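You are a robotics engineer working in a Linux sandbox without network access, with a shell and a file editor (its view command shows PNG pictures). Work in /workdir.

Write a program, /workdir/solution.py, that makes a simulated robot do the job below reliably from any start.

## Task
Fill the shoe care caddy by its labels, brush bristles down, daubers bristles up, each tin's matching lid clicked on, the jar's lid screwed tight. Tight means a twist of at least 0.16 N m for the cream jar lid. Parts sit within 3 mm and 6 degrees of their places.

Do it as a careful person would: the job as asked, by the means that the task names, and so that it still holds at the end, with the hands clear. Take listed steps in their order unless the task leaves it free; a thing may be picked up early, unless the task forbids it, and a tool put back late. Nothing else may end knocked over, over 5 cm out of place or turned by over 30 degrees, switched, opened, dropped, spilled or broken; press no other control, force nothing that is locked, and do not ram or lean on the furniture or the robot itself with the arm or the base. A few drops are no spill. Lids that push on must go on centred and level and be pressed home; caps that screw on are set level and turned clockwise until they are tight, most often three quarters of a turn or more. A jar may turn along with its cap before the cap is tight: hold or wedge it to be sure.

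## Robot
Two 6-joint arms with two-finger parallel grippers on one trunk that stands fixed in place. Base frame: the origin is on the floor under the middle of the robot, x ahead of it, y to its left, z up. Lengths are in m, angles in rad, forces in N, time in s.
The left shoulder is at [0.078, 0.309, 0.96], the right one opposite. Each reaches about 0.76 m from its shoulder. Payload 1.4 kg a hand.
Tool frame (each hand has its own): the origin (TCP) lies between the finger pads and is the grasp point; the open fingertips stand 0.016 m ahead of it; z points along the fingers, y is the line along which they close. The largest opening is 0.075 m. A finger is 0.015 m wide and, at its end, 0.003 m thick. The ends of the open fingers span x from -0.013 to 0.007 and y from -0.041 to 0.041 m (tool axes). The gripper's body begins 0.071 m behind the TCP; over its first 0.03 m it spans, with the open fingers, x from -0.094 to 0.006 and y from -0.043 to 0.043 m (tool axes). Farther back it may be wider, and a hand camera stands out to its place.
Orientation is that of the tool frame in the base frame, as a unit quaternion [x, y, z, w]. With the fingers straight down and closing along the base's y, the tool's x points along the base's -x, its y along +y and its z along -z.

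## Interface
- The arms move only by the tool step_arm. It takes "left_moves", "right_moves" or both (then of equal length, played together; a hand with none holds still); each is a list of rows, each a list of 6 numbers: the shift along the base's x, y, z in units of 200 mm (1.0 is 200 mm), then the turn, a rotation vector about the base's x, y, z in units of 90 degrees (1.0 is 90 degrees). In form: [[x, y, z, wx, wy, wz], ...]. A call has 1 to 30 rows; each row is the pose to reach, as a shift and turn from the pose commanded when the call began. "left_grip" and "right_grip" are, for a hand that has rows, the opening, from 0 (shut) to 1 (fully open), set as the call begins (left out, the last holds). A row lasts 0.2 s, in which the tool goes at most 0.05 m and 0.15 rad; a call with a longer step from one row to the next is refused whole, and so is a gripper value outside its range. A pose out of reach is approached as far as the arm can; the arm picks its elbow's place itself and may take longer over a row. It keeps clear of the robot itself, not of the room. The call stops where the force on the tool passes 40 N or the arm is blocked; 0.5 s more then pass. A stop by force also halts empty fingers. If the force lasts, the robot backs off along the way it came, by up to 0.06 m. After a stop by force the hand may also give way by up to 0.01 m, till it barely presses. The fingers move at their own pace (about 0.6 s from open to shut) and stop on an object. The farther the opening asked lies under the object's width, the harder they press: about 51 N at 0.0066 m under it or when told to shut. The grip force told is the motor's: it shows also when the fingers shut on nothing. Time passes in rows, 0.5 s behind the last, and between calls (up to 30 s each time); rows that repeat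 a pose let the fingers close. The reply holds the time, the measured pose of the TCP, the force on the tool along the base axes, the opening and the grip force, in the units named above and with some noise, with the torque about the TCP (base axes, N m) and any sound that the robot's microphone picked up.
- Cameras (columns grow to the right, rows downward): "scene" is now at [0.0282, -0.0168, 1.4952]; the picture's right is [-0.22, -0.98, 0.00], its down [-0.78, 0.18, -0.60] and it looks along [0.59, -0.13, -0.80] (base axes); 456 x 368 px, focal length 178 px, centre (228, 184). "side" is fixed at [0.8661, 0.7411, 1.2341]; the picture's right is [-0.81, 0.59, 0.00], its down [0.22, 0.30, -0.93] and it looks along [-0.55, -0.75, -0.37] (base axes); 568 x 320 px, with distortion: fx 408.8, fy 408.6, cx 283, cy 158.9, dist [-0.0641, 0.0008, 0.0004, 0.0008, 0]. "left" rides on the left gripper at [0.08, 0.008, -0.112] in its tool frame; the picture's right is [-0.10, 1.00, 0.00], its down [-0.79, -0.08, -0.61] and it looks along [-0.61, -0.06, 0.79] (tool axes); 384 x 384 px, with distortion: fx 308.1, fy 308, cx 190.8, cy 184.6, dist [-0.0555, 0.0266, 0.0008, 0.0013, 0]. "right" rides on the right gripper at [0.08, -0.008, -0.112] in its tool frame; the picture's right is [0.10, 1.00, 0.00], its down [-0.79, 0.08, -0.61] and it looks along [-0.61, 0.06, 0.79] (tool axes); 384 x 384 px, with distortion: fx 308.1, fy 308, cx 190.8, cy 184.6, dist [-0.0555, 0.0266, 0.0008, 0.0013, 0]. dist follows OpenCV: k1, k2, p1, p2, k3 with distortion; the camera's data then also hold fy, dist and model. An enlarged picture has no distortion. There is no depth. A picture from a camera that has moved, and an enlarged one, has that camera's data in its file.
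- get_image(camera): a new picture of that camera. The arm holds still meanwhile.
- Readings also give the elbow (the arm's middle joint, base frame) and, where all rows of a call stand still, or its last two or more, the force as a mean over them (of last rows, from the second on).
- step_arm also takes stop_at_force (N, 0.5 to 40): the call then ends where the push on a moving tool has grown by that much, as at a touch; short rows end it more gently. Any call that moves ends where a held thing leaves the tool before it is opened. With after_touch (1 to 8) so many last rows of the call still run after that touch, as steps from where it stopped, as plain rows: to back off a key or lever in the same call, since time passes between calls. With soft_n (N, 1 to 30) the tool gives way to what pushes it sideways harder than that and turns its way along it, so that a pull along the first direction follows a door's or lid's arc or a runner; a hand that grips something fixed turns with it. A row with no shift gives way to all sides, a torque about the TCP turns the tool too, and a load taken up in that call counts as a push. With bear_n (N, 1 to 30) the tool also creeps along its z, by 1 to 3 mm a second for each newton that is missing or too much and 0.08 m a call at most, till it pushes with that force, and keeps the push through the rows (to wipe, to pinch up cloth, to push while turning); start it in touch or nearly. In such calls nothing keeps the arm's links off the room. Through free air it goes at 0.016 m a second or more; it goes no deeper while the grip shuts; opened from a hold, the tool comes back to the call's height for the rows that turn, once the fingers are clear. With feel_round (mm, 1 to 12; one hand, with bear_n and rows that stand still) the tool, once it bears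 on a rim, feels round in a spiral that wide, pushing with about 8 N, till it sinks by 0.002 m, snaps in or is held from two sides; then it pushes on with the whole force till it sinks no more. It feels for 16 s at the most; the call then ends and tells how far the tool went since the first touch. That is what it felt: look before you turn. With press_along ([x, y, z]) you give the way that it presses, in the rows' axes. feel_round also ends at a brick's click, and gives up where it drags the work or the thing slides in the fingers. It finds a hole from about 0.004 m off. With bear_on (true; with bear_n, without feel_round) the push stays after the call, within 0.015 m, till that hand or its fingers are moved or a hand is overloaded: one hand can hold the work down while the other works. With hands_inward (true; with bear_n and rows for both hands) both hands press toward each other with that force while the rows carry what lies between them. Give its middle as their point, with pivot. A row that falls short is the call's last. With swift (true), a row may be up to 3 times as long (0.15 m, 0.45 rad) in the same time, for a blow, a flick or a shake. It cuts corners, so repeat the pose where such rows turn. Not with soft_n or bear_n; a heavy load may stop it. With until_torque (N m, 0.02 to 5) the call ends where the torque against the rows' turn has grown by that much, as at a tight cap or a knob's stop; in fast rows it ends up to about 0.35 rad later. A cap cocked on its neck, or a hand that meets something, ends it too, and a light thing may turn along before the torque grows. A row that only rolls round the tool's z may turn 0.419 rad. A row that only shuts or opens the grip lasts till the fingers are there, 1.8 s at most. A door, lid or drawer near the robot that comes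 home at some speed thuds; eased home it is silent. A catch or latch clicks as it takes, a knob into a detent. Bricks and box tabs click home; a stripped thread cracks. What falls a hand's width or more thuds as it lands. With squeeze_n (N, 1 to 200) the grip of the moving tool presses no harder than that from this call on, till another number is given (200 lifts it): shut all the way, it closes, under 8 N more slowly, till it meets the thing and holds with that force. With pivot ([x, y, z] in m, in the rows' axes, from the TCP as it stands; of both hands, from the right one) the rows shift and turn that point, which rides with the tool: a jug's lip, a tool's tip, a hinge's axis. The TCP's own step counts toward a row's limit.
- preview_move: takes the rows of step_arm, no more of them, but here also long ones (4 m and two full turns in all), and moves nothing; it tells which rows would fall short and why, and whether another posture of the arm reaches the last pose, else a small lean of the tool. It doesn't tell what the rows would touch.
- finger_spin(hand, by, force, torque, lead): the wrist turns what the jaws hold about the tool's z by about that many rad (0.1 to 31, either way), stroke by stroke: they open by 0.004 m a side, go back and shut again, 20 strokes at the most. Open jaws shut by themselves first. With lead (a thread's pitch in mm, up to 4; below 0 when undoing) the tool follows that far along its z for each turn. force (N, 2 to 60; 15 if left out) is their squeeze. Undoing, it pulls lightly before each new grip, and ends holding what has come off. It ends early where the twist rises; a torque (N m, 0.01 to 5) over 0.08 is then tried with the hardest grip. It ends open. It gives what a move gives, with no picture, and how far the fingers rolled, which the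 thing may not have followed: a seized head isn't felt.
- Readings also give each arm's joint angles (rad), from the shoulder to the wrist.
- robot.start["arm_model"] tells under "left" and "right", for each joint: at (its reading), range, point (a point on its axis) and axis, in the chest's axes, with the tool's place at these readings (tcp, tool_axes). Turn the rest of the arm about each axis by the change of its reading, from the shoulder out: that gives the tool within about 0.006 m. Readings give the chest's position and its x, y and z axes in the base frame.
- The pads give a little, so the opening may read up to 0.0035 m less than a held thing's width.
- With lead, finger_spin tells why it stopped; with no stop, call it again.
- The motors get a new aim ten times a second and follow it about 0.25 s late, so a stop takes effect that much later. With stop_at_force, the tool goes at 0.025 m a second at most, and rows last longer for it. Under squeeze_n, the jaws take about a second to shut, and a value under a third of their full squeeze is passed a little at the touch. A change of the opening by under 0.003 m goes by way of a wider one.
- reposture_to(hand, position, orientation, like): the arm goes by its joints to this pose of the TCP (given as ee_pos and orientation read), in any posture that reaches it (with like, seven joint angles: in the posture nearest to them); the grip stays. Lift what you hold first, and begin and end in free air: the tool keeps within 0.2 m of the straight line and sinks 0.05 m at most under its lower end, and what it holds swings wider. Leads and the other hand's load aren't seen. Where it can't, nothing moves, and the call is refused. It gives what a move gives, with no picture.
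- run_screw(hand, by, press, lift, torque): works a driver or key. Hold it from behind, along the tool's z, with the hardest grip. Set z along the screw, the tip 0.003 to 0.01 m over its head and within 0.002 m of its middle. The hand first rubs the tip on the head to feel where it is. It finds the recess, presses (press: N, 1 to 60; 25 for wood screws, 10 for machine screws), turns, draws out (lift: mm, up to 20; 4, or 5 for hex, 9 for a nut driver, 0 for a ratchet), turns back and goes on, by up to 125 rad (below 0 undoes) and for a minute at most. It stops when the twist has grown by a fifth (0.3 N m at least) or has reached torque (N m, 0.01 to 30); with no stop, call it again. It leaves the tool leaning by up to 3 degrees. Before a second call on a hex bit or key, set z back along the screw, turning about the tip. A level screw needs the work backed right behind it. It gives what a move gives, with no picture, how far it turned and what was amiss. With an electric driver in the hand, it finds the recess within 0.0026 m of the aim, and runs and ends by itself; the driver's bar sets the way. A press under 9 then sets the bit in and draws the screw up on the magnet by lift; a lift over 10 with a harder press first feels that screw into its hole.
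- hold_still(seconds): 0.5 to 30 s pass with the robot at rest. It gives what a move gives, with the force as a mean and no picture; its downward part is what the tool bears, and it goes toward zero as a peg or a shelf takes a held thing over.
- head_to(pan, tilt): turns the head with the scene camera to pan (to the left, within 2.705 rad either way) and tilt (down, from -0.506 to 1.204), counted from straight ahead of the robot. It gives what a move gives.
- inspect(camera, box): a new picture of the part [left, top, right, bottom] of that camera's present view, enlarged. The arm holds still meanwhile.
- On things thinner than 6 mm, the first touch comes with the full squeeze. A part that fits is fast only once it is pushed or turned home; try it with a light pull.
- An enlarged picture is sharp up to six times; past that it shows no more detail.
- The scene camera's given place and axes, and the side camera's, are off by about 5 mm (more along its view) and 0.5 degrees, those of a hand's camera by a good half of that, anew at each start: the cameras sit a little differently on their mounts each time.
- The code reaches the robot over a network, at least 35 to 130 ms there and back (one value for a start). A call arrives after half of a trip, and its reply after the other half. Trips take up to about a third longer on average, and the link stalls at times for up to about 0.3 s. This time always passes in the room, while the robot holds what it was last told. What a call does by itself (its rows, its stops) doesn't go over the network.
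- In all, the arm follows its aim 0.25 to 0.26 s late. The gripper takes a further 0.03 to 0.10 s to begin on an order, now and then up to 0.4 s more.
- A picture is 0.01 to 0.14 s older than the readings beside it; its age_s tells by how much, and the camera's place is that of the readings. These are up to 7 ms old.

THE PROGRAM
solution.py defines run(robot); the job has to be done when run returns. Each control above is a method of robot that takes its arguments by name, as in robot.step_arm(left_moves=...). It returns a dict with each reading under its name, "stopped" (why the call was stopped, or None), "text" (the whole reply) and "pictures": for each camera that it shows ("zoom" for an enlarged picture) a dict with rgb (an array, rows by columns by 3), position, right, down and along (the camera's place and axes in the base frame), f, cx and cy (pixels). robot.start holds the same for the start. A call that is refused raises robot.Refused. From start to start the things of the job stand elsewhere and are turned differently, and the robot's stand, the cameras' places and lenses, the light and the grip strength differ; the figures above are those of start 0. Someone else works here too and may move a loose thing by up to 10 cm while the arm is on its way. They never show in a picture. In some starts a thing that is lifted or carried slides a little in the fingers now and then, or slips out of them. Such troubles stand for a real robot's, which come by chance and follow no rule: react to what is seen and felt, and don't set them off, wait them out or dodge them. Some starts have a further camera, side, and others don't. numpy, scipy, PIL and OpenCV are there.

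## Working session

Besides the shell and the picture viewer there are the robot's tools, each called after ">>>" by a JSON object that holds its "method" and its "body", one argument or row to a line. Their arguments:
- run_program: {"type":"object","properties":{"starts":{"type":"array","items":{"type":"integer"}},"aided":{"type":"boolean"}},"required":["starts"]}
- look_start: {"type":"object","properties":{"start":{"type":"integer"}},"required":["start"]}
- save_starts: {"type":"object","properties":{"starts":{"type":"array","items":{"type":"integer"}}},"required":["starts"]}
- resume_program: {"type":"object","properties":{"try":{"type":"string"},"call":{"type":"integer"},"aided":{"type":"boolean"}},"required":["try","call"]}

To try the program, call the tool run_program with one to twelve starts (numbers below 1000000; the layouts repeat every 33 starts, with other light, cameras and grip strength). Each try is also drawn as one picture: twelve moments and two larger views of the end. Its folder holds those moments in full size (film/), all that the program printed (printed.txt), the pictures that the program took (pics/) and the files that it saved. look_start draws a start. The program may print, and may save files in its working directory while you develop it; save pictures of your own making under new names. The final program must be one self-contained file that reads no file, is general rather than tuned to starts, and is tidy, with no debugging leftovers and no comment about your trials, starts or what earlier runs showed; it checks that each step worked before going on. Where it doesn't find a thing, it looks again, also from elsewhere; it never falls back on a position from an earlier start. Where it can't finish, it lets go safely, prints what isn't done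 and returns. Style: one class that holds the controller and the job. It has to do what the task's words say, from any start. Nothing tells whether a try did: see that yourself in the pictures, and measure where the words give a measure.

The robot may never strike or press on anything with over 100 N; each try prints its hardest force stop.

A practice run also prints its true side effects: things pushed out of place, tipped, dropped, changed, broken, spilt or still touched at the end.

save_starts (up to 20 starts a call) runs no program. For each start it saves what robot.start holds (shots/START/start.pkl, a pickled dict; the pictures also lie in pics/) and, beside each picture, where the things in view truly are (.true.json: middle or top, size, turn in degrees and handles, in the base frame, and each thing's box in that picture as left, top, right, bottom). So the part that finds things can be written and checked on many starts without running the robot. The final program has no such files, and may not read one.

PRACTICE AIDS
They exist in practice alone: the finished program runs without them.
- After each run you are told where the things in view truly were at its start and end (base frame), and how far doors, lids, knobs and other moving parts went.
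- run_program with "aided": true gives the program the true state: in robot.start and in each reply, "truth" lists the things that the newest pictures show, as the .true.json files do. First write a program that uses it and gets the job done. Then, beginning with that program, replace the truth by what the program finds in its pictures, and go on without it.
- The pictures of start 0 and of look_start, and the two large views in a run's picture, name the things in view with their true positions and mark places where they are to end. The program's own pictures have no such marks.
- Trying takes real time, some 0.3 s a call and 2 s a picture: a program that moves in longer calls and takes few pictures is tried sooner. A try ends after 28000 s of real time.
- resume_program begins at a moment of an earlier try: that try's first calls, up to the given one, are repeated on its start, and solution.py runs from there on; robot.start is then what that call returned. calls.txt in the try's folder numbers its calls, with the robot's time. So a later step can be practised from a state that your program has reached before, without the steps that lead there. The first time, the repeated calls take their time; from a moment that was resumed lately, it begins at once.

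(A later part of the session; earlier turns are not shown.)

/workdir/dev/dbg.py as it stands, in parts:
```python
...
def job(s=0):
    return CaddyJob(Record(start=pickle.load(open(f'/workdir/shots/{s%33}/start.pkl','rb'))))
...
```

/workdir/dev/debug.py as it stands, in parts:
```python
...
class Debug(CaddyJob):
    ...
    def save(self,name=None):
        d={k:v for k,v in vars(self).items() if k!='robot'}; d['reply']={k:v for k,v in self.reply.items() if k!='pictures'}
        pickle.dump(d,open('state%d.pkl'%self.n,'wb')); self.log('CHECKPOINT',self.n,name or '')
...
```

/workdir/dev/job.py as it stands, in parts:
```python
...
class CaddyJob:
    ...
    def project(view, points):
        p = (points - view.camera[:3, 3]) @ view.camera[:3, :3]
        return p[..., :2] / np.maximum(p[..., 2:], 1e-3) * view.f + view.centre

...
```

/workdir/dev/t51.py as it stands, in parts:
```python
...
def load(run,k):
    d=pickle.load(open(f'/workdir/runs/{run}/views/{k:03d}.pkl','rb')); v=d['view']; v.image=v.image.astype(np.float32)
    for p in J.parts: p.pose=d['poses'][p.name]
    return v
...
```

```bash
cd /workdir && sed -n 215,556p dev/job.py
```

```text
JOINT_MIDDLE = np.array([0.3, 0.6, 1.3, 0.9, np.pi / 2, 0])
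# With these joint angles the hand is beside the robot, out of the head camera's view of the table.
PARKED = np.array([-1.0, -0.15, 1.7, 1.35, np.pi / 2, 0])
UPPER_ARM, FOREARM, FOREARM_RISE = 0.264, 0.245, 0.06
TRUNK = np.array([(-0.3, 0.182, -0.44, 0.44, 0.8, 0.928), (0.0, 0.12, 0.24, 0.36, 0.8, 1.02),
                  (0.0, 0.12, -0.36, -0.24, 0.8, 1.02), (-0.06, 0.06, -0.06, 0.06, 0.8, 1.6)])
FINGERS_DOWN = spin(Y, np.pi)
FULL_OPENING = 75.2 * MM
# How far into the margins below a grasp may go when there is no other, and how far one stroke turns a cap.
GRAZE = 5 * MM
STROKE = 150 * DEG
# The push (N) that keeps the jar from turning in its pocket, and the twist (N m) beyond the wrist's drag that is tight.
JAR_PRESS = 30.0
TIGHT_TWIST = 0.21

# How far a joint sags from its aim, how far the aim must lead it against friction, and half its gear's play.
SAG = np.array([0, 0.2, 0.2, 0.05, 0, 0]) * DEG
FRICTION_LEAD = np.array([0.35, 1.2, 0.7, 0.55, 0.65, 0.55]) * DEG
PLAY = 0.2 * DEG
STIFFNESS = np.array([80, 85, 95, 25, 13, 10])
# A one-row kick moves a joint by a share of what it exceeds a threshold by, with some scatter.
KICK_THRESHOLD = np.array([0.8, 2.0, 1.6, 0.85, 1.25, 1.1]) * DEG
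KICK_SHARE = np.array([0.35, 0.5, 0.65, 0.55, 0.5, 0.4])
KICK_SCATTER = np.array([0.08, 0.08, 0.12, 0.05, 0.03, 0.05]) * DEG
JOINT_CHOICES = np.arange(1, 64)[:, None] >> np.arange(6) & 1

# An arm's errors: joint zeros, joint gains, gear play, the arm's stand, and a rest that holds only nearby.
ERROR_MEAN = np.r_[np.zeros(12), np.array([0.2, 0.08, 0.05, 0.12, 0.12, 0.2]) * DEG, np.zeros(12)]
ERROR_SPREAD = np.r_[np.array([1.0, 1.0, 1.2, 2.5, 2.5, 2.5]) * DEG, [0.003, 0.005, 0.005, 0.012, 0.012, 0.004],
                     [0.08 * DEG] * 6, [10 * MM] * 3, [0.8 * DEG] * 3, [0.7 * MM] * 3, [0.18 * DEG] * 3]

# The finger's silhouette in the hand camera: tool x, distance outside the pad, tool z.
FINGER_OUTLINE = [(7, 23.4, -54.2), (7, 6.7, -14.3), (7, 1.8, 12.8), (4.8, 0, 15.1), (-8, 0, 14.1), (-40.5, 0, -33.3)]
NIP = np.array([-0.5, 0, 11]) * MM

# Balls (x, y, z, radius) round a shut finger and round the gripper's body, each with a margin.
FINGER_BALLS = np.array([(x, thick / 2, z, thick / 2 + margin) for z, thick, margin, back in (
    (14, 2.5, 1.2, -7), (10, 3, 1.5, -9), (6, 3.7, 1.8, -12), (2, 4.5, 2, -15), (-2.5, 5.5, 2, -18), (-7, 6.7, 2, -21),
    (-12, 8.3, 2.5, -24.5), (-17, 10, 2.5, -28), (-23, 12, 3, -32), (-30, 14, 3, -38), (-38, 17, 3, -44),
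    (-47, 21, 3, -50), (-58, 25, 3, -59)) for x in np.linspace(back, 7 - thick / 2, 3)]
    + [(x, y, z, 9) for x, z, thick in ((-47, -34, 14), (-59, -40, 16), (-70, -46, 19), (-81, -52, 22), (-91, -57, 26),
                                        (-89, -68, 26), (-74, -64, 26)) for y in sorted({7, thick - 7})]) * MM
BODY_BALLS = np.array([(x, y, -82, 16) for x in (-85, -58, -30, -3) for y in (-34, 0, 34)]
                      + [(-44, 0, -118, 35), (-44, 0, -155, 35), (10, 0, -122, 12), (34, 0, -119, 11),
                         (56, 0, -116, 11), (80, 0, -112, 21)]) * MM
WRIST_BALLS = np.array([(0, 0, 0, 45), (35, 0, 55, 40), (74, 0, 0, 38), (74, 0, 55, 38)]) * MM
FOREARM_BALLS = np.array([(120, 0, 60, 40), (185, 0, 60, 40)]) * MM


def links(side, q):
    """Shoulder, elbow, wrist, hand and tool of an arm, from its stand, for joint angles or stacks of them."""
    shoulder = spin(Z, -side * q[..., 0]) @ pose(0.02 * X, q[..., 1:2] * Y)
    elbow = shoulder @ pose(UPPER_ARM * Z, (q[..., 2:3] - np.pi / 2) * Y)
    wrist = elbow @ pose(FOREARM * X + FOREARM_RISE * Z, q[..., 3:4] * Y)
    hand = wrist @ pose(0.074 * X, side * (q[..., 4:5] - np.pi / 2) * Z)
    tool = hand @ spin(X, -side * q[..., 5]) @ pose((0.1663, 0, -0.044), np.pi / 2 * Y)
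    return shoulder, elbow, wrist, hand, tool


def joints(side, tool):
    """Joint angles for tool poses given from the arm's stand; NaN where out of reach."""
    hand = tool[..., :3, 3] - 0.044 * tool[..., :3, 0] - 0.1663 * tool[..., :3, 2]
    azimuth = np.arctan2(hand[..., 1], hand[..., 0])
    M = spin(Z, -azimuth) @ tool @ spin(Y, -np.pi / 2)
    pitch = np.arctan2(-M[..., 2, 0], M[..., 0, 0])
    out = norm(hand[..., :2]) - 0.02 - 0.074 * np.cos(pitch)
    up = hand[..., 2] + 0.074 * np.sin(pitch)
    forearm = np.hypot(FOREARM, FOREARM_RISE)
    cosine = (out ** 2 + up ** 2 - UPPER_ARM ** 2 - forearm ** 2) / (2 * UPPER_ARM * forearm)
    bend = np.arccos(np.where(abs(cosine) <= 1, cosine, np.nan))
    lean = np.arctan2(out, up) - np.arctan2(forearm * np.sin(bend), UPPER_ARM + forearm * np.cos(bend))
    elbow = bend + np.arctan2(FOREARM_RISE, FOREARM)
    return np.stack([-side * azimuth, lean, elbow, pitch - lean - elbow + np.pi / 2,
                     np.pi / 2 + side * np.arcsin(np.clip(M[..., 1, 0], -1, 1)),
                     -side * np.arctan2(-M[..., 1, 2], M[..., 1, 1])], -1)


def jacobian(side, q, hold):
    """How a frame on the tool shifts and turns with each joint, in the stand's axes."""
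    frames = links(side, q + np.vstack([np.zeros(6), 1e-5 * np.eye(6)]))[-1] @ hold
    return gap(frames[0], frames[1:]).T / 1e-5


def burden(q):
    """By what factor each joint's friction grows with the weight that it carries."""
    elbow, wrist, hand = (norm(link[..., :2, 3]) for link in links(1, q)[1:4])
    factor = np.ones(q.shape)
    factor[..., 1] = 0.15 + elbow + wrist + hand
    factor[..., 3] += abs(hand - wrist) / 0.074
    return factor


def joint_room(q):
    """The least distance of any joint from its limits; negative when out of reach."""
    return np.nan_to_num(np.minimum(q - JOINT_LOW, JOINT_HIGH - q).min(-1), nan=-1.0)


# ---------------------------------------------------------------- the work station

# Each paint's colour, lit from above and balanced by the board, and the shades that it takes in shadow and gloss.
COLOURS = {
    'any': ((128, 128, 128), 0.0, 9.0),
    'board': ((137, 158, 125), 0.4, 1.5),
    'rim': ((200, 170, 120), 0.4, 1.5),
    'wood': ((140, 88, 54), 0.3, 1.6),
    'pocket': ((100, 60, 38), 0.2, 2.0),
    'paper': ((240, 235, 215), 0.4, 1.3),
    'metal': ((175, 178, 168), 0.4, 1.6),
    'black': ((42, 42, 41), 0.1, 1.7),
    'black wax': ((64, 64, 61), 0.3, 2.0),
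    'hair': ((46, 36, 25), 0.15, 1.8),
    'brown': ((130, 78, 43), 0.3, 1.5),
    'brown wax': ((88, 58, 42), 0.3, 1.7),
    'red': ((163, 35, 29), 0.3, 1.5),
    'red wax': ((125, 47, 44), 0.3, 1.6),
    'green': ((68, 114, 87), 0.25, 1.5),
    'china': ((215, 215, 203), 0.45, 1.4),
    'cream': ((245, 238, 198), 0.45, 1.3),
    'beech': ((185, 143, 85), 0.35, 1.4),
    'yellow': ((236, 203, 112), 0.35, 1.3),
}
# An upright face is darker, and the board's light shifts its hue.
SIDE_SHADE, SIDE_HUE = 0.6, np.array([-0.08, -0.13])
PAINTS = list(COLOURS)
TYPICAL, DARKEST, BRIGHTEST = (np.array([c[k] for c in COLOURS.values()], float) for k in range(3))
# Bare metal mirrors its surroundings, so its colour tells little.
TRUST = np.array([0.3 if paint == 'metal' else 1.0 for paint in PAINTS])

BOARD_HEIGHT = 0.76
TABLE = np.array([-190, 600, -800, 800, -50, -11]) * MM
BOARD = np.array([-152.5, 112.5, -410, 410, -11, 0]) * MM
STANDS = [(10, 190), (-55, 190)]
FIXTURES = np.array([(-94, 94, -153, 153, 0, 8), (-91, 8, -150, 150, 0, 21), (8, 91, -150, 150, 0, 27),
                     (8, 91, -150, -48, 0, 42)] + [(x - 16, x + 16, y - 16, y + 16, 0, 25) for x, y in STANDS]) * MM
GROUND = np.vstack([TABLE, BOARD, FIXTURES])
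# The holes in the caddy and the stands: x, y, half length, half width, the radius round that, floor.
HOLES = np.array([(-36.5, y, 0, 0, radius, 10) for y, radius in ((111, 27), (37, 27), (-37, 27), (-111, 23.4))]
                 + [(63.8, 82.4, 20, 61, 0, 10), (63.9, -21, 13.6, 18.7, 0, 10), (65.5, -73.8, 0, 0, 7.5, 10),
                    (65.5, -123.8, 0, 0, 7.5, 10)] + [(x, y, 0, 0, 7.5, 0) for x, y in STANDS]) * MM
# The shoe rack, its spare shelf, the shoes and the spray bottle stand behind the board, and a wall to its right.
KEEP_OUT = np.array([(177, 450, -58, 202, -11, 6), (177, 450, -58, 202, 128, 156), (205, 450, -58, 202, 0, 190),
                     (118, 450, 222, 500, -11, 7), (132, 450, -345, -185, -11, 122), (195, 450, -380, -58, -11, 160),
                     (250, 450, -380, -58, -11, 260), (158, 265, -450, -378, -11, 240),
                     (-300, 600, -900, -645, -760, 900)]) * MM
UNDER_SHELF = np.array([122, 450, -110, 250, -20, 130]) * MM
# By how many degrees the fingers may meet a part askew, to turn it as they close, where no square grasp will do.
ASKEW = {'brush': (4, 7, 10, 13), 'block': (11, 22, 33), 'lid': (8,), 'cap': (8,)}
# How much better a picture must fit a part that lies on its side or upside down, than one that stands.
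ODDNESS = {'tin': (0, 0.3, 0.3), 'lid': (0, 0.3, 0.3), 'cap': (0, 0.3, 0.3), 'jar': (0, 0, 0.2),
           'brush': (0, 0.15, 0.15), 'dauber': (0, 0.25, 0.3), 'block': (0, 0.05, 0.05)}
REST_SPOTS = np.array([(-60, -230, 0), (-60, 270, 0), (-100, -310, 0), (-100, 320, 0), (-127, -60, 0), (-127, 60, 0),
                       (20, -220, 0), (20, 290, 0)] + [(-127, y, 0) for y in (-240, -180, -120, 0, 120, 180, 240)]) * MM
WORK_AREA = np.array([-190, 175, -530, 540, -11, 60]) * MM

LABELS = joined([contour(rectangle(*label), ('paper', 'wood'), spacing=5.0) for label in (
    [(-86.8, -69.6, y - 28.15, y + 28.15, 22.5) for y in (111, 37, -37, -111)]
    + [(17.2, 34.5, 54.4, 110.6, 27.9), (17.2, 34.5, -44.2, 2.1, 27.9),
       (17.2, 34.5, -97.3, -50.9, 42.9), (17.2, 34.5, -147.3, -100.9, 42.9)])])
LANDMARKS = joined(
    [LABELS,
     contour(rectangle(-145.7, -131.6, -50.1, 50.1, 0.5), ('paper', 'board'), spacing=6.0),
     contour(rectangle(-148.8, 108.8, -406.3, 406.3, 0.3), ('board', 'rim'), spacing=7.0)]
    + [contour(rim, ('pocket', 'wood'), spacing=6.0) for rim in (
        [circle(-36.5, y, 21, 26.9) for y in (111, 37, -37)]
        + [circle(-36.5, -111, 21, 23.3), circle(65.5, -73.8, 42, 7.4, 14), circle(65.5, -123.8, 42, 7.4, 14),
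           rectangle(43.7, 83.9, 21.5, 143.3, 27), rectangle(50.3, 77.5, -39.6, -2.4, 27)])])


def tin_shape(paint):
    return loft([(0, 0, paint), (24.9, 0, paint), (26, 1.1, paint), (26, 12.3, paint), (26.6, 12.8, paint),
                 (26.6, 14.2, paint), (25.3, 14.7, 'metal'), (25.3, 25.6, 'metal'), (24.8, 26.2, 'metal'),
                 (24, 26.9, f'{paint} wax'), (0, 26.9, paint)])


def lid_shape(paint, radius, height):
    return loft([(0, 0, paint), (radius, 0, paint), (radius - 0.4, height - 0.8, paint), (0, height, paint)])


def dauber_shape(paint):
    return loft([(0, 0, 'beech'), (6, 0, 'beech'), (7, 1, 'beech'), (7, 66.3, 'beech'), (12.4, 74, 'beech'),
                 (12.4, 81.3, 'beech'), (11.6, 82.2, 'beech'), (10.3, 82.4, paint), (10.8, 97.4, paint),
                 (0, 98, paint)])


JAR = loft([(0, 0, 'china'), (20.4, 0, 'china'), (22.6, 2.3, 'china'), (22.6, 16.1, 'green'), (22.6, 35.8, 'china'),
            (22.6, 38.4, 'china'), (21.6, 40.1, 'china'), (19.4, 40.8, 'china'), (19.4, 51.2, 'china'),
            (18.9, 52, 'china'), (18.2, 52, 'cream'), (0, 52, 'cream')])
BRUSH = loft([(0, 0, 'any'), (0.01, 0, 'any'), (0.01, 4, 'hair'), (0.01, 21.8, 'beech'), (2.2, 22.4, 'beech'),
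              (3.8, 24, 'beech'), (4.4, 26.2, 'beech'), (4.4, 32.6, 'beech'), (3.8, 34.8, 'beech'),
              (2.2, 36.4, 'beech'), (0.01, 37, 'beech'), (0, 37, 'beech')], core=(55.6, 14.6))
BLOCK = loft([(r, z, 'yellow') for r, z in ((0, 0), (0.01, 0), (1, 0.27), (1.73, 1), (2, 2), (2, 32), (1.73, 33),
                                            (1, 33.73), (0.01, 34), (0, 34))], core=(15.9, 10.8))

# The block's faces, the printed one first, each with x along its longer side.
BLOCK_FACES = pose(17 * MM * Z) @ np.array(
    [pose(turn=turn * np.pi / 2) @ pose(half * MM * Z) for turn, half in (
        (0 * Y, 17), (2 * Y, 17), (Y, 18), (-Y, 18), (X, 13), (-X, 13))])


def grasps_of(shape, nips):
    """Tool poses on a solid that put the nip at these (x, height, depth), pitched all round; with their costs."""
    sides = np.pi / 2 * np.array([0 * Z] if shape.round or shape.half[0] > 0.03 else [0 * Z, Z, X, -X])
    table = [(pose(np.array([x, 0, height]) * MM, side) @ spin(Y, pitch) @ FINGERS_DOWN
              @ pose(-NIP + depth * MM * Z), 0.15 * rank + 0.2 * side.any())
             for rank, (x, height, depth) in enumerate(nips) for side in sides for pitch in np.arange(-36, 36) * 5 * DEG
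             if not side[0] or abs(height * MM - shape.height / 2) < 0.1 * MM]
    tools, costs = (np.array(column) for column in zip(*table))
    palm = np.vstack([BODY_BALLS, [(x * MM, 0, -0.06, 0.008) for x in range(-60, 10, 10)]])
    free = (shape_distance(shape, np.eye(4), apply(tools, palm[:, :3])) > palm[:, 3]).all(1)
    return Record(tools=tools[free], costs=costs[free],
                  widths=abs(tools[free, :3, 1]) @ np.r_[2 * shape.half, shape.height])


def part(name, kind, shape, nips, slot=None, depth=0, on=None):
    """A thing to stow, which goes so deep into its slot (x, y, rim) or onto another part."""
    seat = pose((np.array(slot) - depth * Z) * MM, np.pi / 2 * Z) if slot else None
    grasps = grasps_of(shape, nips)
    return Record(name=name, kind=kind, shape=shape, grasps=grasps, seat=seat, depth=depth * MM, on=on,
                  lift=0.03 if kind == 'dauber' else 0.015, pose=None, last=None, before=None, picked=False,
                  placed=False, done=False, moves=0, failures=0, doubts=0, penalty=np.zeros((2, len(grasps.costs))))


def all_parts():
    """The parts in the order in which they least hinder one another."""
    block_nips = [(0, 17, 1), (0, 23, 0), (0, 28, 0), (0, 17, -6), (0, 17, -11)]
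    parts = [part('suede block', 'block', BLOCK, block_nips, (63.9, -21, 27), 16.8),
             part('brush', 'brush', BRUSH, [(0, 27, 0), (0, 30, 0), (20, 28, 0), (-20, 28, 0)], (63.8, 82.4, 27), 16.8)]
    lid_nips = [(0, 9.5, 0), (0, 11, 0)]
    for paint, y in (('black', 111), ('brown', 37), ('red', -37)):
        tin = part(f'{paint} tin', 'tin', tin_shape(paint), [(0, 20.5, 0)], (-36.5, y, 21), 10.7)
        parts += [tin, part(f'{paint} lid', 'lid', lid_shape(paint, 28.4, 15), lid_nips, depth=11.7, on=tin)]
    jar = part('cream jar', 'jar', JAR, [(0, 24, 4), (0, 29, 0)], (-36.5, -111, 21), 10.7)
    return parts + [
        jar, part('jar lid', 'cap', lid_shape('green', 23.3, 16), lid_nips, depth=12.5, on=jar),
        part('black dauber', 'dauber', dauber_shape('black'), [(0, 76, 4)], (65.5, -73.8, 42), 32),
        part('white dauber', 'dauber', dauber_shape('china'), [(0, 76, 4)], (65.5, -123.8, 42), 32)]


def ground_height(points):
    height = np.full(points.shape[:-1], TABLE[5])
    for box in GROUND[1:]:
        over = ((points[..., :2] > box[0:4:2]) & (points[..., :2] < box[1:4:2])).all(-1)
        height = np.where(over, np.maximum(height, box[5]), height)
    return height


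def ground_distance(points):
    """Signed distance to the table, the board, the rack's foot and the caddy with its holes."""
    over = abs(points[..., None, :2] - HOLES[:, :2]) - HOLES[:, 2:4]
    sideways = norm(np.maximum(over, 0)) + np.minimum(over.max(-1), 0) - HOLES[:, 4]
    in_hole = np.minimum(-sideways, points[..., 2:] - HOLES[:, 5]).max(-1)
    return np.maximum(box_distance(points, [*GROUND, KEEP_OUT[0]]), in_hole)


def way_up(T):
    """Straight up, but slanting toward the robot where the rack's shelf hangs over."""
    return Z - X * (box_distance(T[..., :3, 3], [UNDER_SHELF]) < 0)[..., None]


def levelled(shape, T):
    """The pose turned about the solid's middle till the face that is most nearly down lies level."""
    up = T[2, :3]
    faces = [Z * np.sign(up[2])] + ([unit(up * (1, 1, 0))] if shape.round else [X * np.sign(up[0]), Y * np.sign(up[1])])
    face = T[:3, :3] @ max(faces, key=lambda face: face @ up)
    centre = middle(shape, T)
    return pose(centre, unit(np.cross(face, Z)) * np.arccos(min(face[2], 1))) @ pose(-centre) @ T


def resting(shape, T):
    """The nearby pose in which a solid lies flat on what is under its middle."""
    centre, level = middle(shape, T), levelled(shape, T)
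    sagging = spin(np.cross(Z, level[:3, 2]), np.arange(-6, 7) * DEG * (abs(level[2, 2]) < 0.5))
    flat = pose(centre) @ sagging @ pose(-centre) @ level
    flat = raised(flat, ground_height(centre) - apply(flat, shape.hull)[..., 2].min(1))
    return flat[middle(shape, flat)[:, 2].argmin()]


def tippings(shape, T, on_caddy):
    """Poses in which a solid is tipped over an edge or a corner of the board that is near, or any way on the caddy."""
    centre, level = middle(shape, T), levelled(shape, T)
    over = np.maximum(BOARD[0:4:2] - centre[:2], centre[:2] - BOARD[1:4:2])
    ways = [np.sign(centre[k]) * (X, Y)[k] for k in (0, 1) if -0.012 < over[k] < shape.half.max() + 0.015]
    ways += [unit(sum(ways))] if len(ways) == 2 else []
    tips = [angle * way for way in ways for angle in (13, 25)] + [20 * way for way in (X, Y, -X, -Y) if on_caddy]
    return [pose(centre, np.cross(Z, tip) * DEG) @ pose(-centre) @ level for tip in tips]


def lookalikes(part, T):
    """Other attitudes in which the part looks much the same: the block rolled or wedged, anything else turned over."""
    over = T[2, 2] < (0.5 if part.kind == 'jar' else 0)
    wedged = (40, -40) if part.picked else ()
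    angles = (90, 180, 270, *wedged) if part.kind == 'block' else (180,) if over else ()
    half = part.shape.height / 2 * Z
    return [T @ pose(half, angle * DEG * Y) @ pose(-half) for angle in angles]


def contacts(shape, T, others):
    """Points all over a solid, and how far each is from the ground and from the other solids."""
    points = apply(T, np.vstack([shape.hull[::2], shape.skin.points[::2]]))
    return points, np.min([ground_distance(points)] + [
        shape_distance(other, place, points) for other, place in others
        if norm(middle(other, place) - middle(shape, T)).min() < 0.13], 0)


def wobble(shape, T, others):
    """How far a solid is from lying firmly: the widest gap to a support, on any side of its middle."""
    points, gaps = contacts(shape, T, others)
    sides = (points - middle(shape, T)) @ spin(Z, np.arange(8) * 45 * DEG)[:, :3, 0].T > -2 * MM
    return np.where(sides, abs(gaps)[:, None], np.inf).min(0).max()


def resting_turns(shape):
    """The ways a solid can rest, each in several yaws and about its middle: upright, on a side, upside down."""
    half_turn = spin(Z, np.arange(12) * 15 * DEG)
    full_turn = spin(Z, np.arange(16) * 22.5 * DEG)
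    upright = half_turn[:1] if shape.round else half_turn
    sides = [spin(X, np.pi / 2)] + ([spin(Y, np.pi / 2)] if not shape.round and shape.half[0] < shape.height else [])
    lying = np.concatenate([full_turn @ side for side in sides])
    return [turns @ pose(-shape.height / 2 * Z) for turns in (upright, lying, upright @ spin(X, np.pi))]


def middle(shape, T):
    return T[..., :3, 3] + T[..., :3, 2] * shape.height / 2


def symmetries(shape):
    """Turns about its own axis that leave a solid as it was."""
    return spin(Z, np.arange(0, 360, 15 if shape.round else 180) * DEG)


def turned_like(shape, T, other):
    """The pose T, turned about the solid's own axis to come nearest to the other pose."""
    turn = (inv(T) @ other)[:3, :3]
    angle = np.arctan2(turn[1, 0] - turn[0, 1], turn[0, 0] + turn[1, 1])
    return T @ spin(Z, angle if shape.round else np.pi * round(angle / np.pi))


def leanings(angles, axis, height):
    """No tilt, and tilts to both sides by some degrees, about an axis through a solid at some height."""
    angles = np.r_[0, angles, np.negative(angles)] * DEG
    return pose(height * Z, angles[:, None] * axis) @ pose(-height * Z), abs(angles)
```

```bash
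cd /workdir && python dev/show.py 056_start1075 12 13 14 15 ; cat dev/show.py; cat dev/t8.py
```

```text
"""show.py run v1 v2 ... : hand/scene views with the model drawn as it was known at the NEXT saved view (or same with -s)"""
from dbg import *
a=sys.argv[1:]; run=glob.glob('/workdir/runs/'+a[0]+'*')[0]; raw='-r' in a; same='-s' in a
sc=float(([x[2:] for x in a if x.startswith('-x')]+['1.3'])[0]); J=job(0); ims=[]
for k in [int(x) for x in a[1:] if x[0]!='-']:
    d=pickle.load(open(f'{run}/views/{k:03d}.pkl','rb')); v=d['view']; v.image=v.image.astype(np.float32)
    for p in J.parts: p.pose=d['poses'][p.name]
    if raw: im=draw(v,[],sc)
    else:
        im=overlay(J,v,sc); P=LANDMARKS.points[J.visible(v,LANDMARKS.points,J.solids())]; dots(im,J.project(v,P),sc,(255,0,255),.8)
    cv2.putText(im,f"{k} {d['tag']}",(3,14),0,.5,(255,255,0),1); ims.append(im)
sheet(ims,3 if ims[0].shape[1]<700 else 1)
from dbg import *
s=int(sys.argv[1]); J=job(s); J.base=pose(-caddy_xy(s)); seed_truth(J,s)
for a in J.arms: a.q=PARKED
p=[p for p in J.parts if p.name==sys.argv[2]][0]; home='home' in sys.argv
def worst(arm,q,op):
    _,el,wr,_,tool=J.links_at(arm,q); f=FINGER_BALLS[:,:3]+op/2*Y; out=[]
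    for n,T,P,B in (('fin',tool,f,FINGER_BALLS),('fin',tool,f*(1,-1,1),FINGER_BALLS),('body',tool,BODY_BALLS[:,:3],BODY_BALLS),('wrist',wr,WRIST_BALLS[:,:3],WRIST_BALLS),('fore',el,FOREARM_BALLS[:,:3],FOREARM_BALLS)):
        c=apply(T,P)
        D=[('trunk',box_distance(apply(inv(J.base),c),TRUNK))]+[('G%d'%i,box_distance(c,[b])) for i,b in enumerate(GROUND)]+[('K%d'%i,box_distance(c,[b])) for i,b in enumerate(KEEP_OUT)]+[(o.name,shape_distance(o.shape,o.pose,c)) for o in J.parts if o is not p and o is not p.on]
        for m,d in D:
            k=(d-B[:,3]).argmin(); out.append(((d-B[:,3])[k]/MM,f'{n}({B[k,0]/MM:.0f},{B[k,2]/MM:.0f})-{m}'))
    return min(out)
poses=(J.seat_of(p) if home else p.pose)@symmetries(p.shape); R=[]
for arm in J.arms:
  for P in poses:
    for g,G in enumerate(p.grasps.tools):
        t=P@G
        if t[2,2]>.1 or abs(t[2,1])>.45: continue
        Q=[J.motors_for(arm,x) for x in (t,J.backed(t,p.shape,P),pose(.015*way_up(t))@t)]
        if min(joint_room(q) for q in Q)<=0: continue
        op=min(p.grasps.widths[g]+(.006 if home else .016),FULL_OPENING)
        r=J.clearance(arm,np.array(Q),op,(p,p.on)).min()
        R.append((r,arm,g,t,Q,op))
R.sort(key=lambda x:-x[0]); seen=set()
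for r,arm,g,t,Q,op in R:
    key=(arm.name,round(np.degrees(np.arcsin(-t[2,0]))/5),round(np.degrees(np.arctan2(t[0,1],t[1,1]))/30))
    if key in seen: continue
    seen.add(key); print(arm.name[0],'g',g,'w%.0f pitch %.0f yaw %.0f'%(p.grasps.widths[g]/MM,np.degrees(np.arcsin(-t[2,0])),-np.degrees(np.arctan2(t[0,1],t[1,1]))),*['%.1f %s'%worst(arm,q,op) for q in Q])
    if len(seen)>=int(([a[1:] for a in sys.argv if a[0]=='-']+[4])[0]): break
```

View /workdir/v.png

```text
read_image /workdir/v.png failed: ret.returncode=1, ret.stderr=b'convert: the picture is 5079x998 pixels; each side may be at most 4096\n'
```

```bash
cd /workdir && python dev/show.py 056_start1075 12 14 -x1.5 && cp v.png v1.png && python - <<'E'
import sys; sys.path.insert(0,'/workdir/dev')
from dbg import *
ims=[]
for k in (1,13,15):
    d=pickle.load(open(f'/workdir/runs/056_start1075/views/{k:03d}.pkl','rb')); v=d['view']; v.image=v.image.astype(np.float32)
    J=job(0); c=J.project(v,np.array([[0.14,-0.12,0.0]]))[0].astype(int)
    im=np.clip(v.image,0,255).astype(np.uint8)[max(c[1]-120,0):c[1]+120,max(c[0]-140,0):c[0]+140]
    ims.append(cv2.resize(im,(560,480)))
from PIL import Image
Image.fromarray(np.hstack(ims)).save('/workdir/v2.png')
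E
```

```text
(no output)
```

View /workdir/v1.png

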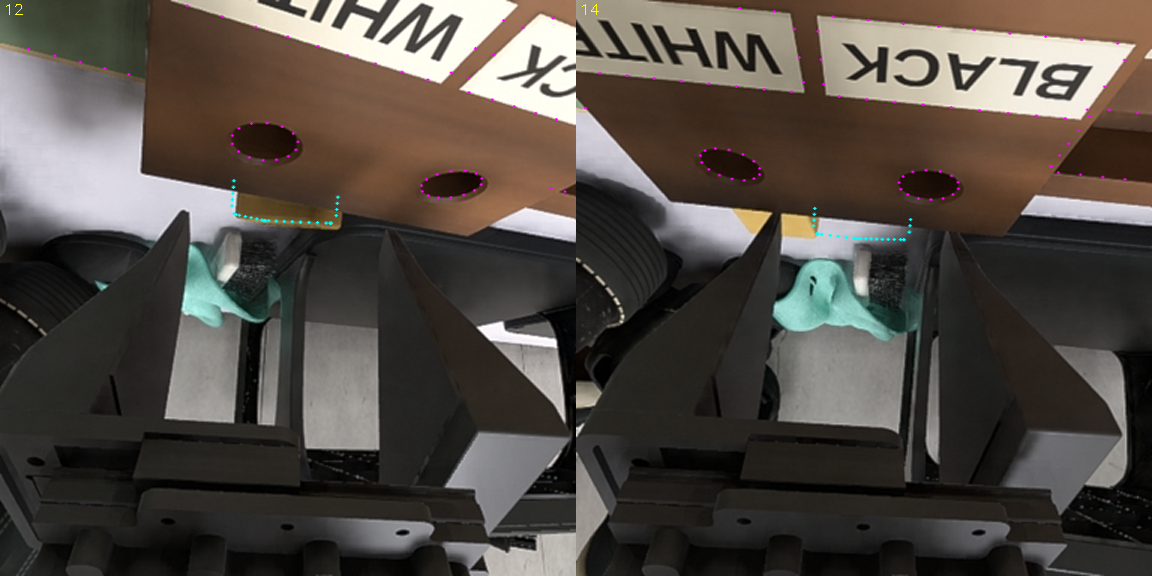

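View /workdir/v2.png

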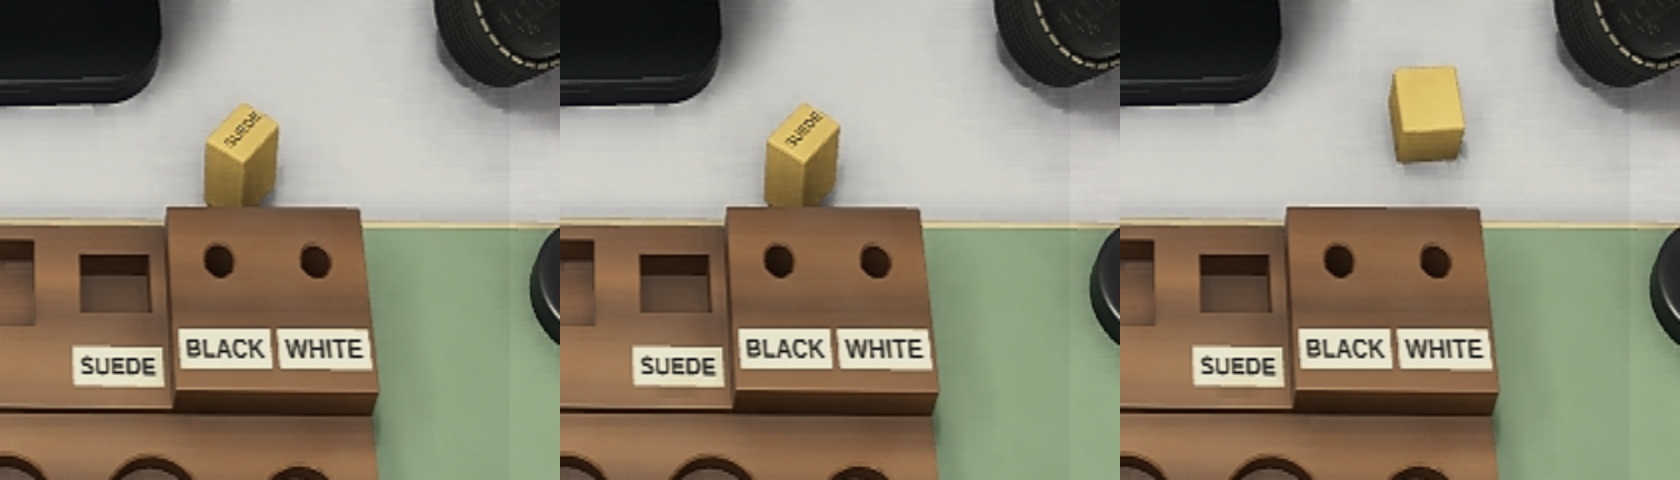

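```bash
cd /workdir && for d in runs/0[45]*; do s=${d##*start}; if [ -f $d/log.txt ]; then grep -H -E "PLAN suede block .*L(22|33)" $d/log.txt | cut -c1-110 | sed "s/^/L$((s%33)) /"; grep -A14 -E "PLAN suede block .*L(22|33)" $d/log.txt | grep -E "grip 0.0|pick " | head -4 | cut -c1-80; fi; done; cat dev/dbg.py | head -80
```

```text
L10 runs/049_start10/log.txt:  55  147.7 PLAN suede block rH9.1@20L22 3.3s
L10 runs/049_start10/log.txt:  66  185.6 PLAN suede block rH4.7@20L33 5.5s
L10 runs/049_start10/log.txt:  77  222.2 PLAN suede block rH4.6@20L33 3.0s
  86  254.7  grip 0.0 -> 0.3 45.8
  88  258.6  pick False
L21 runs/049_start21/log.txt:  35  105.8 PLAN suede block rr8.6@40L33(-83,-310,t90) 19.1s
  43  132.1  grip 0.0 -> 35.4 49.7
  43  132.1  pick True
L18 runs/051_start216/log.txt:  41  113.2 PLAN suede block rr7.1@130L22(-100,-293,t90) 6.9s
  49  138.7  grip 0.0 -> 35.1 52.2
  49  138.7  pick True
L19 runs/051_start217/log.txt:  31   98.8 PLAN suede block rr4.9@55L33(20,-220,t0) 7.9s
L19 runs/051_start217/log.txt:  46  135.0 PLAN suede block rr5.2@55L33(20,-220,t0) 3.9s
  39  120.5  grip 0.0 -> 42.5 58.9
  41  124.1  pick False
  55  160.6  grip 0.0 -> 24.9 59.3
  55  160.6  pick True
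L21 runs/051_start219/log.txt:  34  104.2 PLAN suede block rr9.5@-140L33(-83,-310,t90) 35.8s
  42  134.8  grip 0.0 -> 34.8 50.0
  42  134.8  pick True
L30 runs/051_start228/log.txt:  35  106.2 PLAN suede block rr5.4@-55L33(-127,-180,t12) 16.7s
  42  125.4  grip 0.0 -> 24.8 53.5
  42  125.4  pick True
L18 runs/056_start1074/log.txt:  41  112.9 PLAN suede block rr7.1@130L22(-100,-293,t90) 10.0s
  51  141.1  grip 0.0 -> 35.0 52.1
  51  141.1  pick True
L19 runs/056_start1075/log.txt:  31   98.4 PLAN suede block rr4.8@55L33(20,-220,t0) 21.2s
L19 runs/056_start1075/log.txt:  48  138.5 PLAN suede block rr5.2@55L33(20,-220,t12) 25.1s
  41  123.7  grip 0.0 -> 42.3 59.0
  43  127.3  pick False
L21 runs/056_start1077/log.txt:  35  105.6 PLAN suede block rr9.0@-140L33(-83,-310,t90) 58.7s
  44  139.8  grip 0.0 -> 35.8 49.7
  44  139.8  pick True
import sys; sys.path.insert(0,'/workdir/dev')
from job import *
import pickle, glob, json, time
from PIL import Image
np.set_printoptions(precision=2,suppress=True,linewidth=170)
def blank():
    J=CaddyJob.__new__(CaddyJob); J.random=np.random.default_rng(0); return J
def campose(p): return frame(p['position'],p['right'],p['down'],p['along'])
def dots(im,uv,sc,col=(0,255,255),r=1.0):
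    for u in (uv+.5)*sc-.5:
        if abs(u).max()<5000: cv2.circle(im,(int(u[0]*16),int(u[1]*16)),int(16*r),col,-1,cv2.LINE_AA,4)
def draw(v,P,sc=2,col=(0,255,255)):
    im=cv2.resize(np.clip(v.image,0,255).astype(np.uint8),None,fx=sc,fy=sc,interpolation=cv2.INTER_CUBIC)
    if len(P): dots(im,CaddyJob.project(v,P),sc,col)
    return im
def sheet(ims,cols,out='/workdir/v.png',sc=1):
    h=max(i.shape[0] for i in ims); w=max(i.shape[1] for i in ims); M=np.zeros((h*((len(ims)+cols-1)//cols),w*min(cols,len(ims)),3),np.uint8)
    for k,i in enumerate(ims): M[k//cols*h:k//cols*h+i.shape[0],k%cols*w:k%cols*w+i.shape[1]]=i
    if sc!=1: M=cv2.resize(M,None,fx=sc,fy=sc,interpolation=cv2.INTER_AREA)
    Image.fromarray(M).save(out)
def mount0(g):
    al=np.array([-.609,-.0597*g,.791]); ri=np.array([-.0975*g,.9952,0]); return frame([.0802,.008*g,-.1116],ri,np.cross(al,ri),al)
def things(s):
    T={}
    for f in glob.glob(f'/workdir/shots/{s%33}/pics/*.true.json'):
        for t in json.load(open(f))['things']: T[t['name']]=t
    return T
NAMES={'black tin':'black wax tin','brown tin':'brown wax tin','red tin':'red wax tin','black lid':'black wax lid','brown lid':'brown wax lid','red lid':'red wax lid','cream jar':'shoe cream jar','jar lid':'cream jar lid','brush':'horsehair brush','suede block':'suede block','black dauber':'black dauber','white dauber':'white dauber'}
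CAD={0:(535,-200),10:(385,-50),16:(485,-100),19:(385,-50),28:(385,-50)}
def caddy_xy(s):
    s%=33
    return np.array([*CAD[s],761])/1000 if s in CAD else np.array([*things(s)['shoe care caddy']['centre'][:2],.761])
def job(s=0):
    return CaddyJob(Record(start=pickle.load(open(f'/workdir/shots/{s%33}/start.pkl','rb'))))
def overlay(J,v,sc=1.5,parts=None):
    P=[np.zeros((0,3))]
    for p in parts or J.parts:
        if p.pose is not None:
            E=outline(p.shape,p.pose,v.camera[:3,3]); P.append(E.points[J.visible(v,E.points,[(p.shape,p.pose)])])
    return draw(v,np.vstack(P),sc)
def seed_truth(J,s,T=None,parts=None):
    T=T or things(s)
    for p in parts or J.parts:
        t=T[NAMES[p.name]]; c=np.array(t['centre'])-caddy_xy(s); sh=p.shape
        if t['tilt']>60:
            R=spin(X,-np.pi/2) if p.kind=='jar' else spin(Z,(t['yaw']+90)*DEG)@spin(Y,np.pi/2)@spin(Z,np.pi/2)
            p.pose=pose(c)@R@pose(-sh.height/2*Z); continue
        P=pose(c,t['yaw']*DEG*Z)@pose(-sh.height/2*Z)
        if t['tilt']>3:
            over=np.maximum(BOARD[0:4:2]-c[:2],c[:2]-BOARD[1:4:2]); k=over.argmax(); way=np.sign(c[k])*(X,Y)[k]
            if over.min()>-.008: way=unit(np.sign(c)*[1,1,0])
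            P=pose(c,np.cross(Z,way)*t['tilt']*DEG)@pose(-c)@P
        p.pose=P
def descr(J,p,m):
    if m is None: return 'NONE'
    g=m.grasp; pitch=np.degrees(np.arctan2(-g[2,0],-g[2,2]))
    return f"{m.arm.name[0]}{'H' if m.home else 'r'}{m.cost:.1f}@{pitch:.0f}"+(f"L{norm(gap(np.eye(4),m.lean)[3:])/DEG:.0f}" if norm(gap(np.eye(4),m.lean)[3:])>.01 else '')+(f"l{slope(m.goal)/DEG:.0f}" if m.home and slope(m.goal)>.01 else '')+('' if m.home else f"({m.goal[0,3]*1000:.0f},{m.goal[1,3]*1000:.0f},t{slope(m.goal)/DEG:.0f})")
```

```bash
cd /workdir && cat dev/debug.py | head -150; cat dev/t7.py
```

```text
"""Development wrapper: logs to files, keeps pictures with overlays, checkpoints for resume_program."""
from dbg import *
import os, traceback
def f6(g): return '[%s | %s]'%(' '.join('%.1f'%(v/MM) for v in g[:3]),' '.join('%.1f'%(v/DEG) for v in g[3:]))
def where(T): return '(%s t%.1f)'%(' '.join('%.1f'%(v/MM) for v in T[:3,3]),slope(T)/DEG)
class Debug(CaddyJob):
    def __init__(self,robot):
        super().__init__(robot); self.n=0; self.nv=0; self.fresh(robot)
    def fresh(self,robot):
        self.robot=robot; self.t0=time.time(); self.start_no=int(os.getcwd().split('start')[-1].split('_')[0]) if 'start' in os.getcwd() else getattr(self,'start_no',0)
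        os.makedirs('views',exist_ok=True)
    def log(self,*a):
        with open('log.txt','a') as f: print('%4d %6.1f'%(self.n,self.reply.get('clock',0) or 0),*a,file=f)
    def save(self,name=None):
        d={k:v for k,v in vars(self).items() if k!='robot'}; d['reply']={k:v for k,v in self.reply.items() if k!='pictures'}
        pickle.dump(d,open('state%d.pkl'%self.n,'wb')); self.log('CHECKPOINT',self.n,name or '')
    @classmethod
    def load(cls,robot,run,n):
        J=cls.__new__(cls); vars(J).update(pickle.load(open(glob.glob(f'/workdir/runs/{run}/state{n}.pkl')[0],'rb'))); J.fresh(robot)
        new=all_parts(); J.searches=getattr(J,'searches',0)
        for p in J.parts:
            if not hasattr(p,'placed'): p.placed=p.done
        for a in J.arms:
            if not hasattr(a,'sag'): a.sag=SAG.copy()
            if not hasattr(a,'kick'): a.kick=np.tile(KICK_THRESHOLD,(2,1)); a.lead=np.tile(FRICTION_LEAD,(2,1))
        for p,q in zip(J.parts,new):
            for k,v in vars(q).items():
                if k in ('shape','grasps','seat','depth') or not hasattr(p,k): setattr(p,k,v)
        return J
    def call(self,control,**kw):
        last=self.reply
        r=super().call(control,**kw); self.n+=1
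        if 'clock' not in r: r['clock']=last.get('clock')
        odd=[k for k in r if not k.startswith(('left_','right_','chest','head')) and k not in ('clock','stopped','text','pictures','truth','taken') and 'joints allow' not in k and 'of its own' not in k and 'so far' not in k]
        if getattr(self,'verbose',0): self.log('TEXT',control,[k+':'+str(r[k])[:150] for k in r if 'joints allow' in k or 'of its own' in k],[a.q/DEG for a in self.arms][self.verbose-1])
        if r.get('stopped') or odd: self.log('  CALL',control,{k:v for k,v in kw.items() if 'moves' not in k},'STOP',r.get('stopped'),{k:r[k] for k in odd})
        if r.get('truth'): self.truth={**getattr(self,'truth',{}),**{t['name']:t for t in (r['truth']['things'] if isinstance(r['truth'],dict) else r['truth'])}}
        return r
    def true_middle(self,p):
        t=getattr(self,'truth',{}).get(NAMES[p.name])
        return None if t is None else (np.array(t['centre'])-caddy_xy(self.start_no),t['tilt'],t['yaw'])
    def truth_gap(self,p):
        t=self.true_middle(p)
        return '' if t is None or p.pose is None else 'true %s t%s y%s est-true %s'%((t[0]/MM).round(),t[1],t[2],((middle(p.shape,p.pose)-t[0])/MM).round(1))
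    def keep(self,view,tag=''):
        self.nv+=1; v=Record(**{**vars(view),'image':np.clip(view.image,0,255).round().astype(np.uint8)})
        pickle.dump(dict(view=v,tag=tag,n=self.n,poses={p.name:p.pose for p in self.parts},truth=getattr(self,'truth',None),held=[a.held and a.held.name for a in self.arms]),open('views/%03d.pkl'%self.nv,'wb'))
        return self.nv
    def calibrate(self,arm,view):
        before=self.tool_at(arm); fit=super().calibrate(arm,view)
        self.log(' cal',arm.name,'v%d'%self.keep(view),'sup %.2f n %d'%(fit.support,fit.count),'jump',f6(gap(before,self.tool_at(arm))),'sd',f6(np.sqrt(np.diag(fit.covariance))))
        return fit
    def settle(self,arm,goal,*a,**k):
        n=self.n; ok=super().settle(arm,goal,*a,**k)
        hold=a[1] if len(a)>1 else pose(NIP)
        if self.n>n or k.get('tries')==0: self.log(' settle %.1f'%ok,'in',self.n-n,'miss',f6(gap(goal,self.tool_at(arm)@hold)))
        return ok
    def follow(self,arm,goal,*a,**k):
        ok=super().follow(arm,goal,*a,**k)
        self.log(' follow',arm.name,ok,'dq',((arm.q-goal)/DEG).round(1)); return ok
    def located(self,view,part,T,sigma,others=()):
        fit=super().located(view,part,T,sigma,others)
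        if view.hand: self.log(' located',part.name,'merit %.2f sup %.2f n %d'%(fit.merit,fit.support,fit.count),f6(gap(T,fit.pose)),where(fit.pose))
        return fit
    def look_at_hold(self,arm,*a,**k):
        h=arm.hold; fit=super().look_at_hold(arm,*a,**k)
        self.log(' hold',arm.held.name,'sup %.2f n %d'%(fit.support,fit.count),'change',f6(gap(h,arm.hold)),where(arm.held.pose),self.truth_gap(arm.held)); return fit
    def grip(self,arm,opening,*a,**k):
        super().grip(arm,opening,*a,**k); self.log(' grip %.1f -> %.1f'%(opening/MM,arm.opening/MM),self.reply[arm.name+'_grip_force'])
    def plan(self,part):
        t=time.time(); m=super().plan(part); self.log('PLAN',part.name,descr(self,part,m),'%.1fs'%(time.time()-t)); return m
    def lower(self,arm,goal,*a,**k):
        h=super().lower(arm,goal,*a,**k); self.log(' lower stopped %.1f above'%(h/MM),where(self.tool_at(arm)@arm.hold),'F',arm.force,arm.moment); return h
    def photos(self,arm,p,tag):
        c=middle(p.shape,p.pose); stand=(self.base@arm.stand)[:3,3]; head=np.arctan2(c[1]-stand[1],c[0]-stand[0])
        for roll,pitch,d in ((0,-37,.14),(0,0,.12),(80,10,.12),(-80,10,.12),(0,25,.12),(-70,-15,.13)):
            R=spin(Z,head+roll*DEG)@spin(Y,pitch*DEG)@FINGERS_DOWN
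            cam=R@arm.mount; sight=unit(cam[:3,2]-.22*cam[:3,1])
            for dd in (d+.06,d+.09,d+.12):
                tool=pose(c-sight*dd-cam[:3,3])@R; q=self.motors_for(arm,tool)
                if joint_room(q)>.03 and self.clearance(arm,q[None],FULL_OPENING)[0]>.012: break
            else: continue
            if not self.travel(arm,q,FULL_OPENING): continue
            self.call('hold_still',seconds=1.0)
            v=self.look(arm); z=self.hand_view(arm,apply(pose(c),np.array([[a,b,e] for a in(-1,1) for b in(-1,1) for e in(-1,1)])*max(p.shape.half.max(),p.shape.height/2)*.9))
            z.camera=v.camera; self.log('photo',tag,self.keep(z,'photo '+tag))
    def kick(self,arm,step):
        q=arm.q; ok=super().kick(arm,step)
        with open('kicks.txt','a') as f: print(self.n,arm.name[0],' '.join('J%d %.2f/%.2f'%(j+1,step[j]/DEG,(arm.q-q)[j]/DEG) for j in range(6) if step[j] or abs(arm.q-q)[j]>.08*DEG),'sag',arm.sag[1:4]/DEG,file=f)
        return ok
    def enter(self,arm,mouth):
        ok=super().enter(arm,mouth); self.log(' enter',ok,f6(gap(mouth,self.tool_at(arm)@arm.hold)),'F',arm.force); return ok
    def overview(self):
        v=super().overview(); self.lastover=self.keep(v,'overview'); return v
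    def find_parts(self,view,wanted):
        t=time.time(); old={p.name:p.pose for p in wanted}; found=[]; sg=self.sightings
        def rec(*a): r=sg(*a); found.extend(r); return r
        self.sightings=rec; super().find_parts(view,wanted); del self.sightings
        for p in wanted:
            m=[f.merit for f in found if f.pose is p.pose]; tm=self.true_middle(p)
            e=None if p.pose is None or tm is None else (middle(p.shape,p.pose)-tm[0])/MM
            bad=p.pose is None or (e is not None and (norm(e)>3.5 or abs(slope(p.pose)/DEG-tm[1])>6))
            self.log(' FOUND!' if bad else ' found','v%d'%self.nv,p.name,'none (%.2f)'%max([f.merit for f in found if f.part is p]+[0]) if p.pose is None else 'm %.2f %s'%(m[0],where(p.pose)),self.truth_gap(p))
    def perform(self,move):
        p=move.part; self.save('MOVE %s %s'%(p.name,descr(self,p,move))); f=p.failures; n=self.n
        super().perform(move)
        self.log('RESULT',p.name,descr(self,p,move),'DONE' if p.done else 'FAILED' if p.failures>f else 'lost' if p.pose is None else 'moved','calls',self.n-n,'' if p.pose is None else where(p.pose),self.truth_gap(p))
    def pick(self,move):
        ok=super().pick(move); self.log(' pick',ok); return ok
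    def holding(self,arm):
        p=arm.held; ok=super().holding(arm)
        if p and not ok: self.log(' DROPPED',p.name,where(self.tool_at(arm)))
        return ok
    def press(self,arm,seat,force,turns=(0,)):
        ok=super().press(arm,seat,force,turns)
        if getattr(self,'rel',None) and getattr(self,'relog',0): self.log(' press ask rel',self.rel())
        self.log(' press ask %.0f a%.0f'%(force,turns[-1]/DEG),'F',arm.force,'Mz',arm.moment[2],f6(gap(seat@spin(Z,-turns[-1]),self.tool_at(arm)@arm.hold))); return ok
    def screw_on(self,arm,seat):
        def rel():
            self.call('inspect',camera='scene',box=[0,0,456,368]); T=getattr(self,'truth',None)
            return T and T['shoe cream jar']['yaw']-T['cream jar lid']['yaw']
        a=rel(); self.rel=lambda:a is not None and (rel()-a+10)%380-10; self.rel=lambda:a is not None and (rel()-a)%360
        ok=super().screw_on(arm,seat); b=rel(); self.rel=None
        self.log('SCREW',ok,'drag',arm.drag,'rel',a is not None and (b-a-200)%360+200); return ok
    def free_hands(self):
        self.log('CRASH recover',getattr(self,'trace','')); super().free_hands()
    def stow_all(self):
        try: super().stow_all()
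        except Exception: self.trace=traceback.format_exc(); raise
    def go(self):
        try: self.work()
        except Exception: self.log('CRASH',traceback.format_exc()); print('CRASH')
        self.log('END real %.0f s'%(time.time()-self.t0),'cpu %.0f'%time.process_time(),'undone',[p.name for p in self.parts if not p.done])
class Dropper(Debug):
    """Lets chosen parts fall in mid-carry, to try the recovery."""
    def choose(self,names):
        self.rng=np.random.default_rng(self.start_no+1000); self.to_drop=set(names); return self
    def follow(self,arm,goal,opening=None,without=()):
        p=arm.held
        if p and p.name in self.to_drop and joint_room(goal)>-.03:
            legs=self.route(arm,goal,arm.opening,without)
            if legs is not None and sum(map(len,legs))>5:
                self.to_drop.discard(p.name); path=np.vstack(legs); k=int(self.rng.integers(2,len(path)-1))
                self.glide(arm,path[:k],rest=0)
                self.glide(arm,path[k:k+3],rest=0,**{arm.name+'_grip':min(1,(arm.opening+.008)/FULL_OPENING)})
                self.log('FORCED drop',p.name,where(self.tool_at(arm)@arm.hold))
                self.grip(arm,0,rows=6); return False
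        return super().follow(arm,goal,opening,without)
from dbg import *
import multiprocessing as mp
S=[int(a) for a in sys.argv[1:]] or range(33)
def one(s):
    J=job(s); J.base=pose(-caddy_xy(s)); seed_truth(J,s); t0=time.time(); line=''
    for a in J.arms: a.q=PARKED
    todo=list(J.parts)
    for rnd in range(2):
      for p in list(todo):
        if p.on is not None and not p.on.done: continue
        L=[]
        for k in range(4):
            m=J.plan(p); L.append(descr(J,p,m))
            if m is None: break
            p.pose=J.seat_of(p) if m.home else resting(p.shape,m.goal) if p.kind!='dauber' else m.goal
            if m.home: p.done=True; todo.remove(p); break
        if len(L)>(2 if p.kind=='cap' else 1) or m is None or m.cost>2: line+=f" {p.name}:"+'>'.join(L)+';'
    return ' '.join(map(str,(s,'%.0fs'%(time.time()-t0),line,'LEFT' if todo else '',[p.name for p in todo] or '')))
with mp.Pool(2) as P:
    for l in P.imap(one,S): print(l,flush=True)
```

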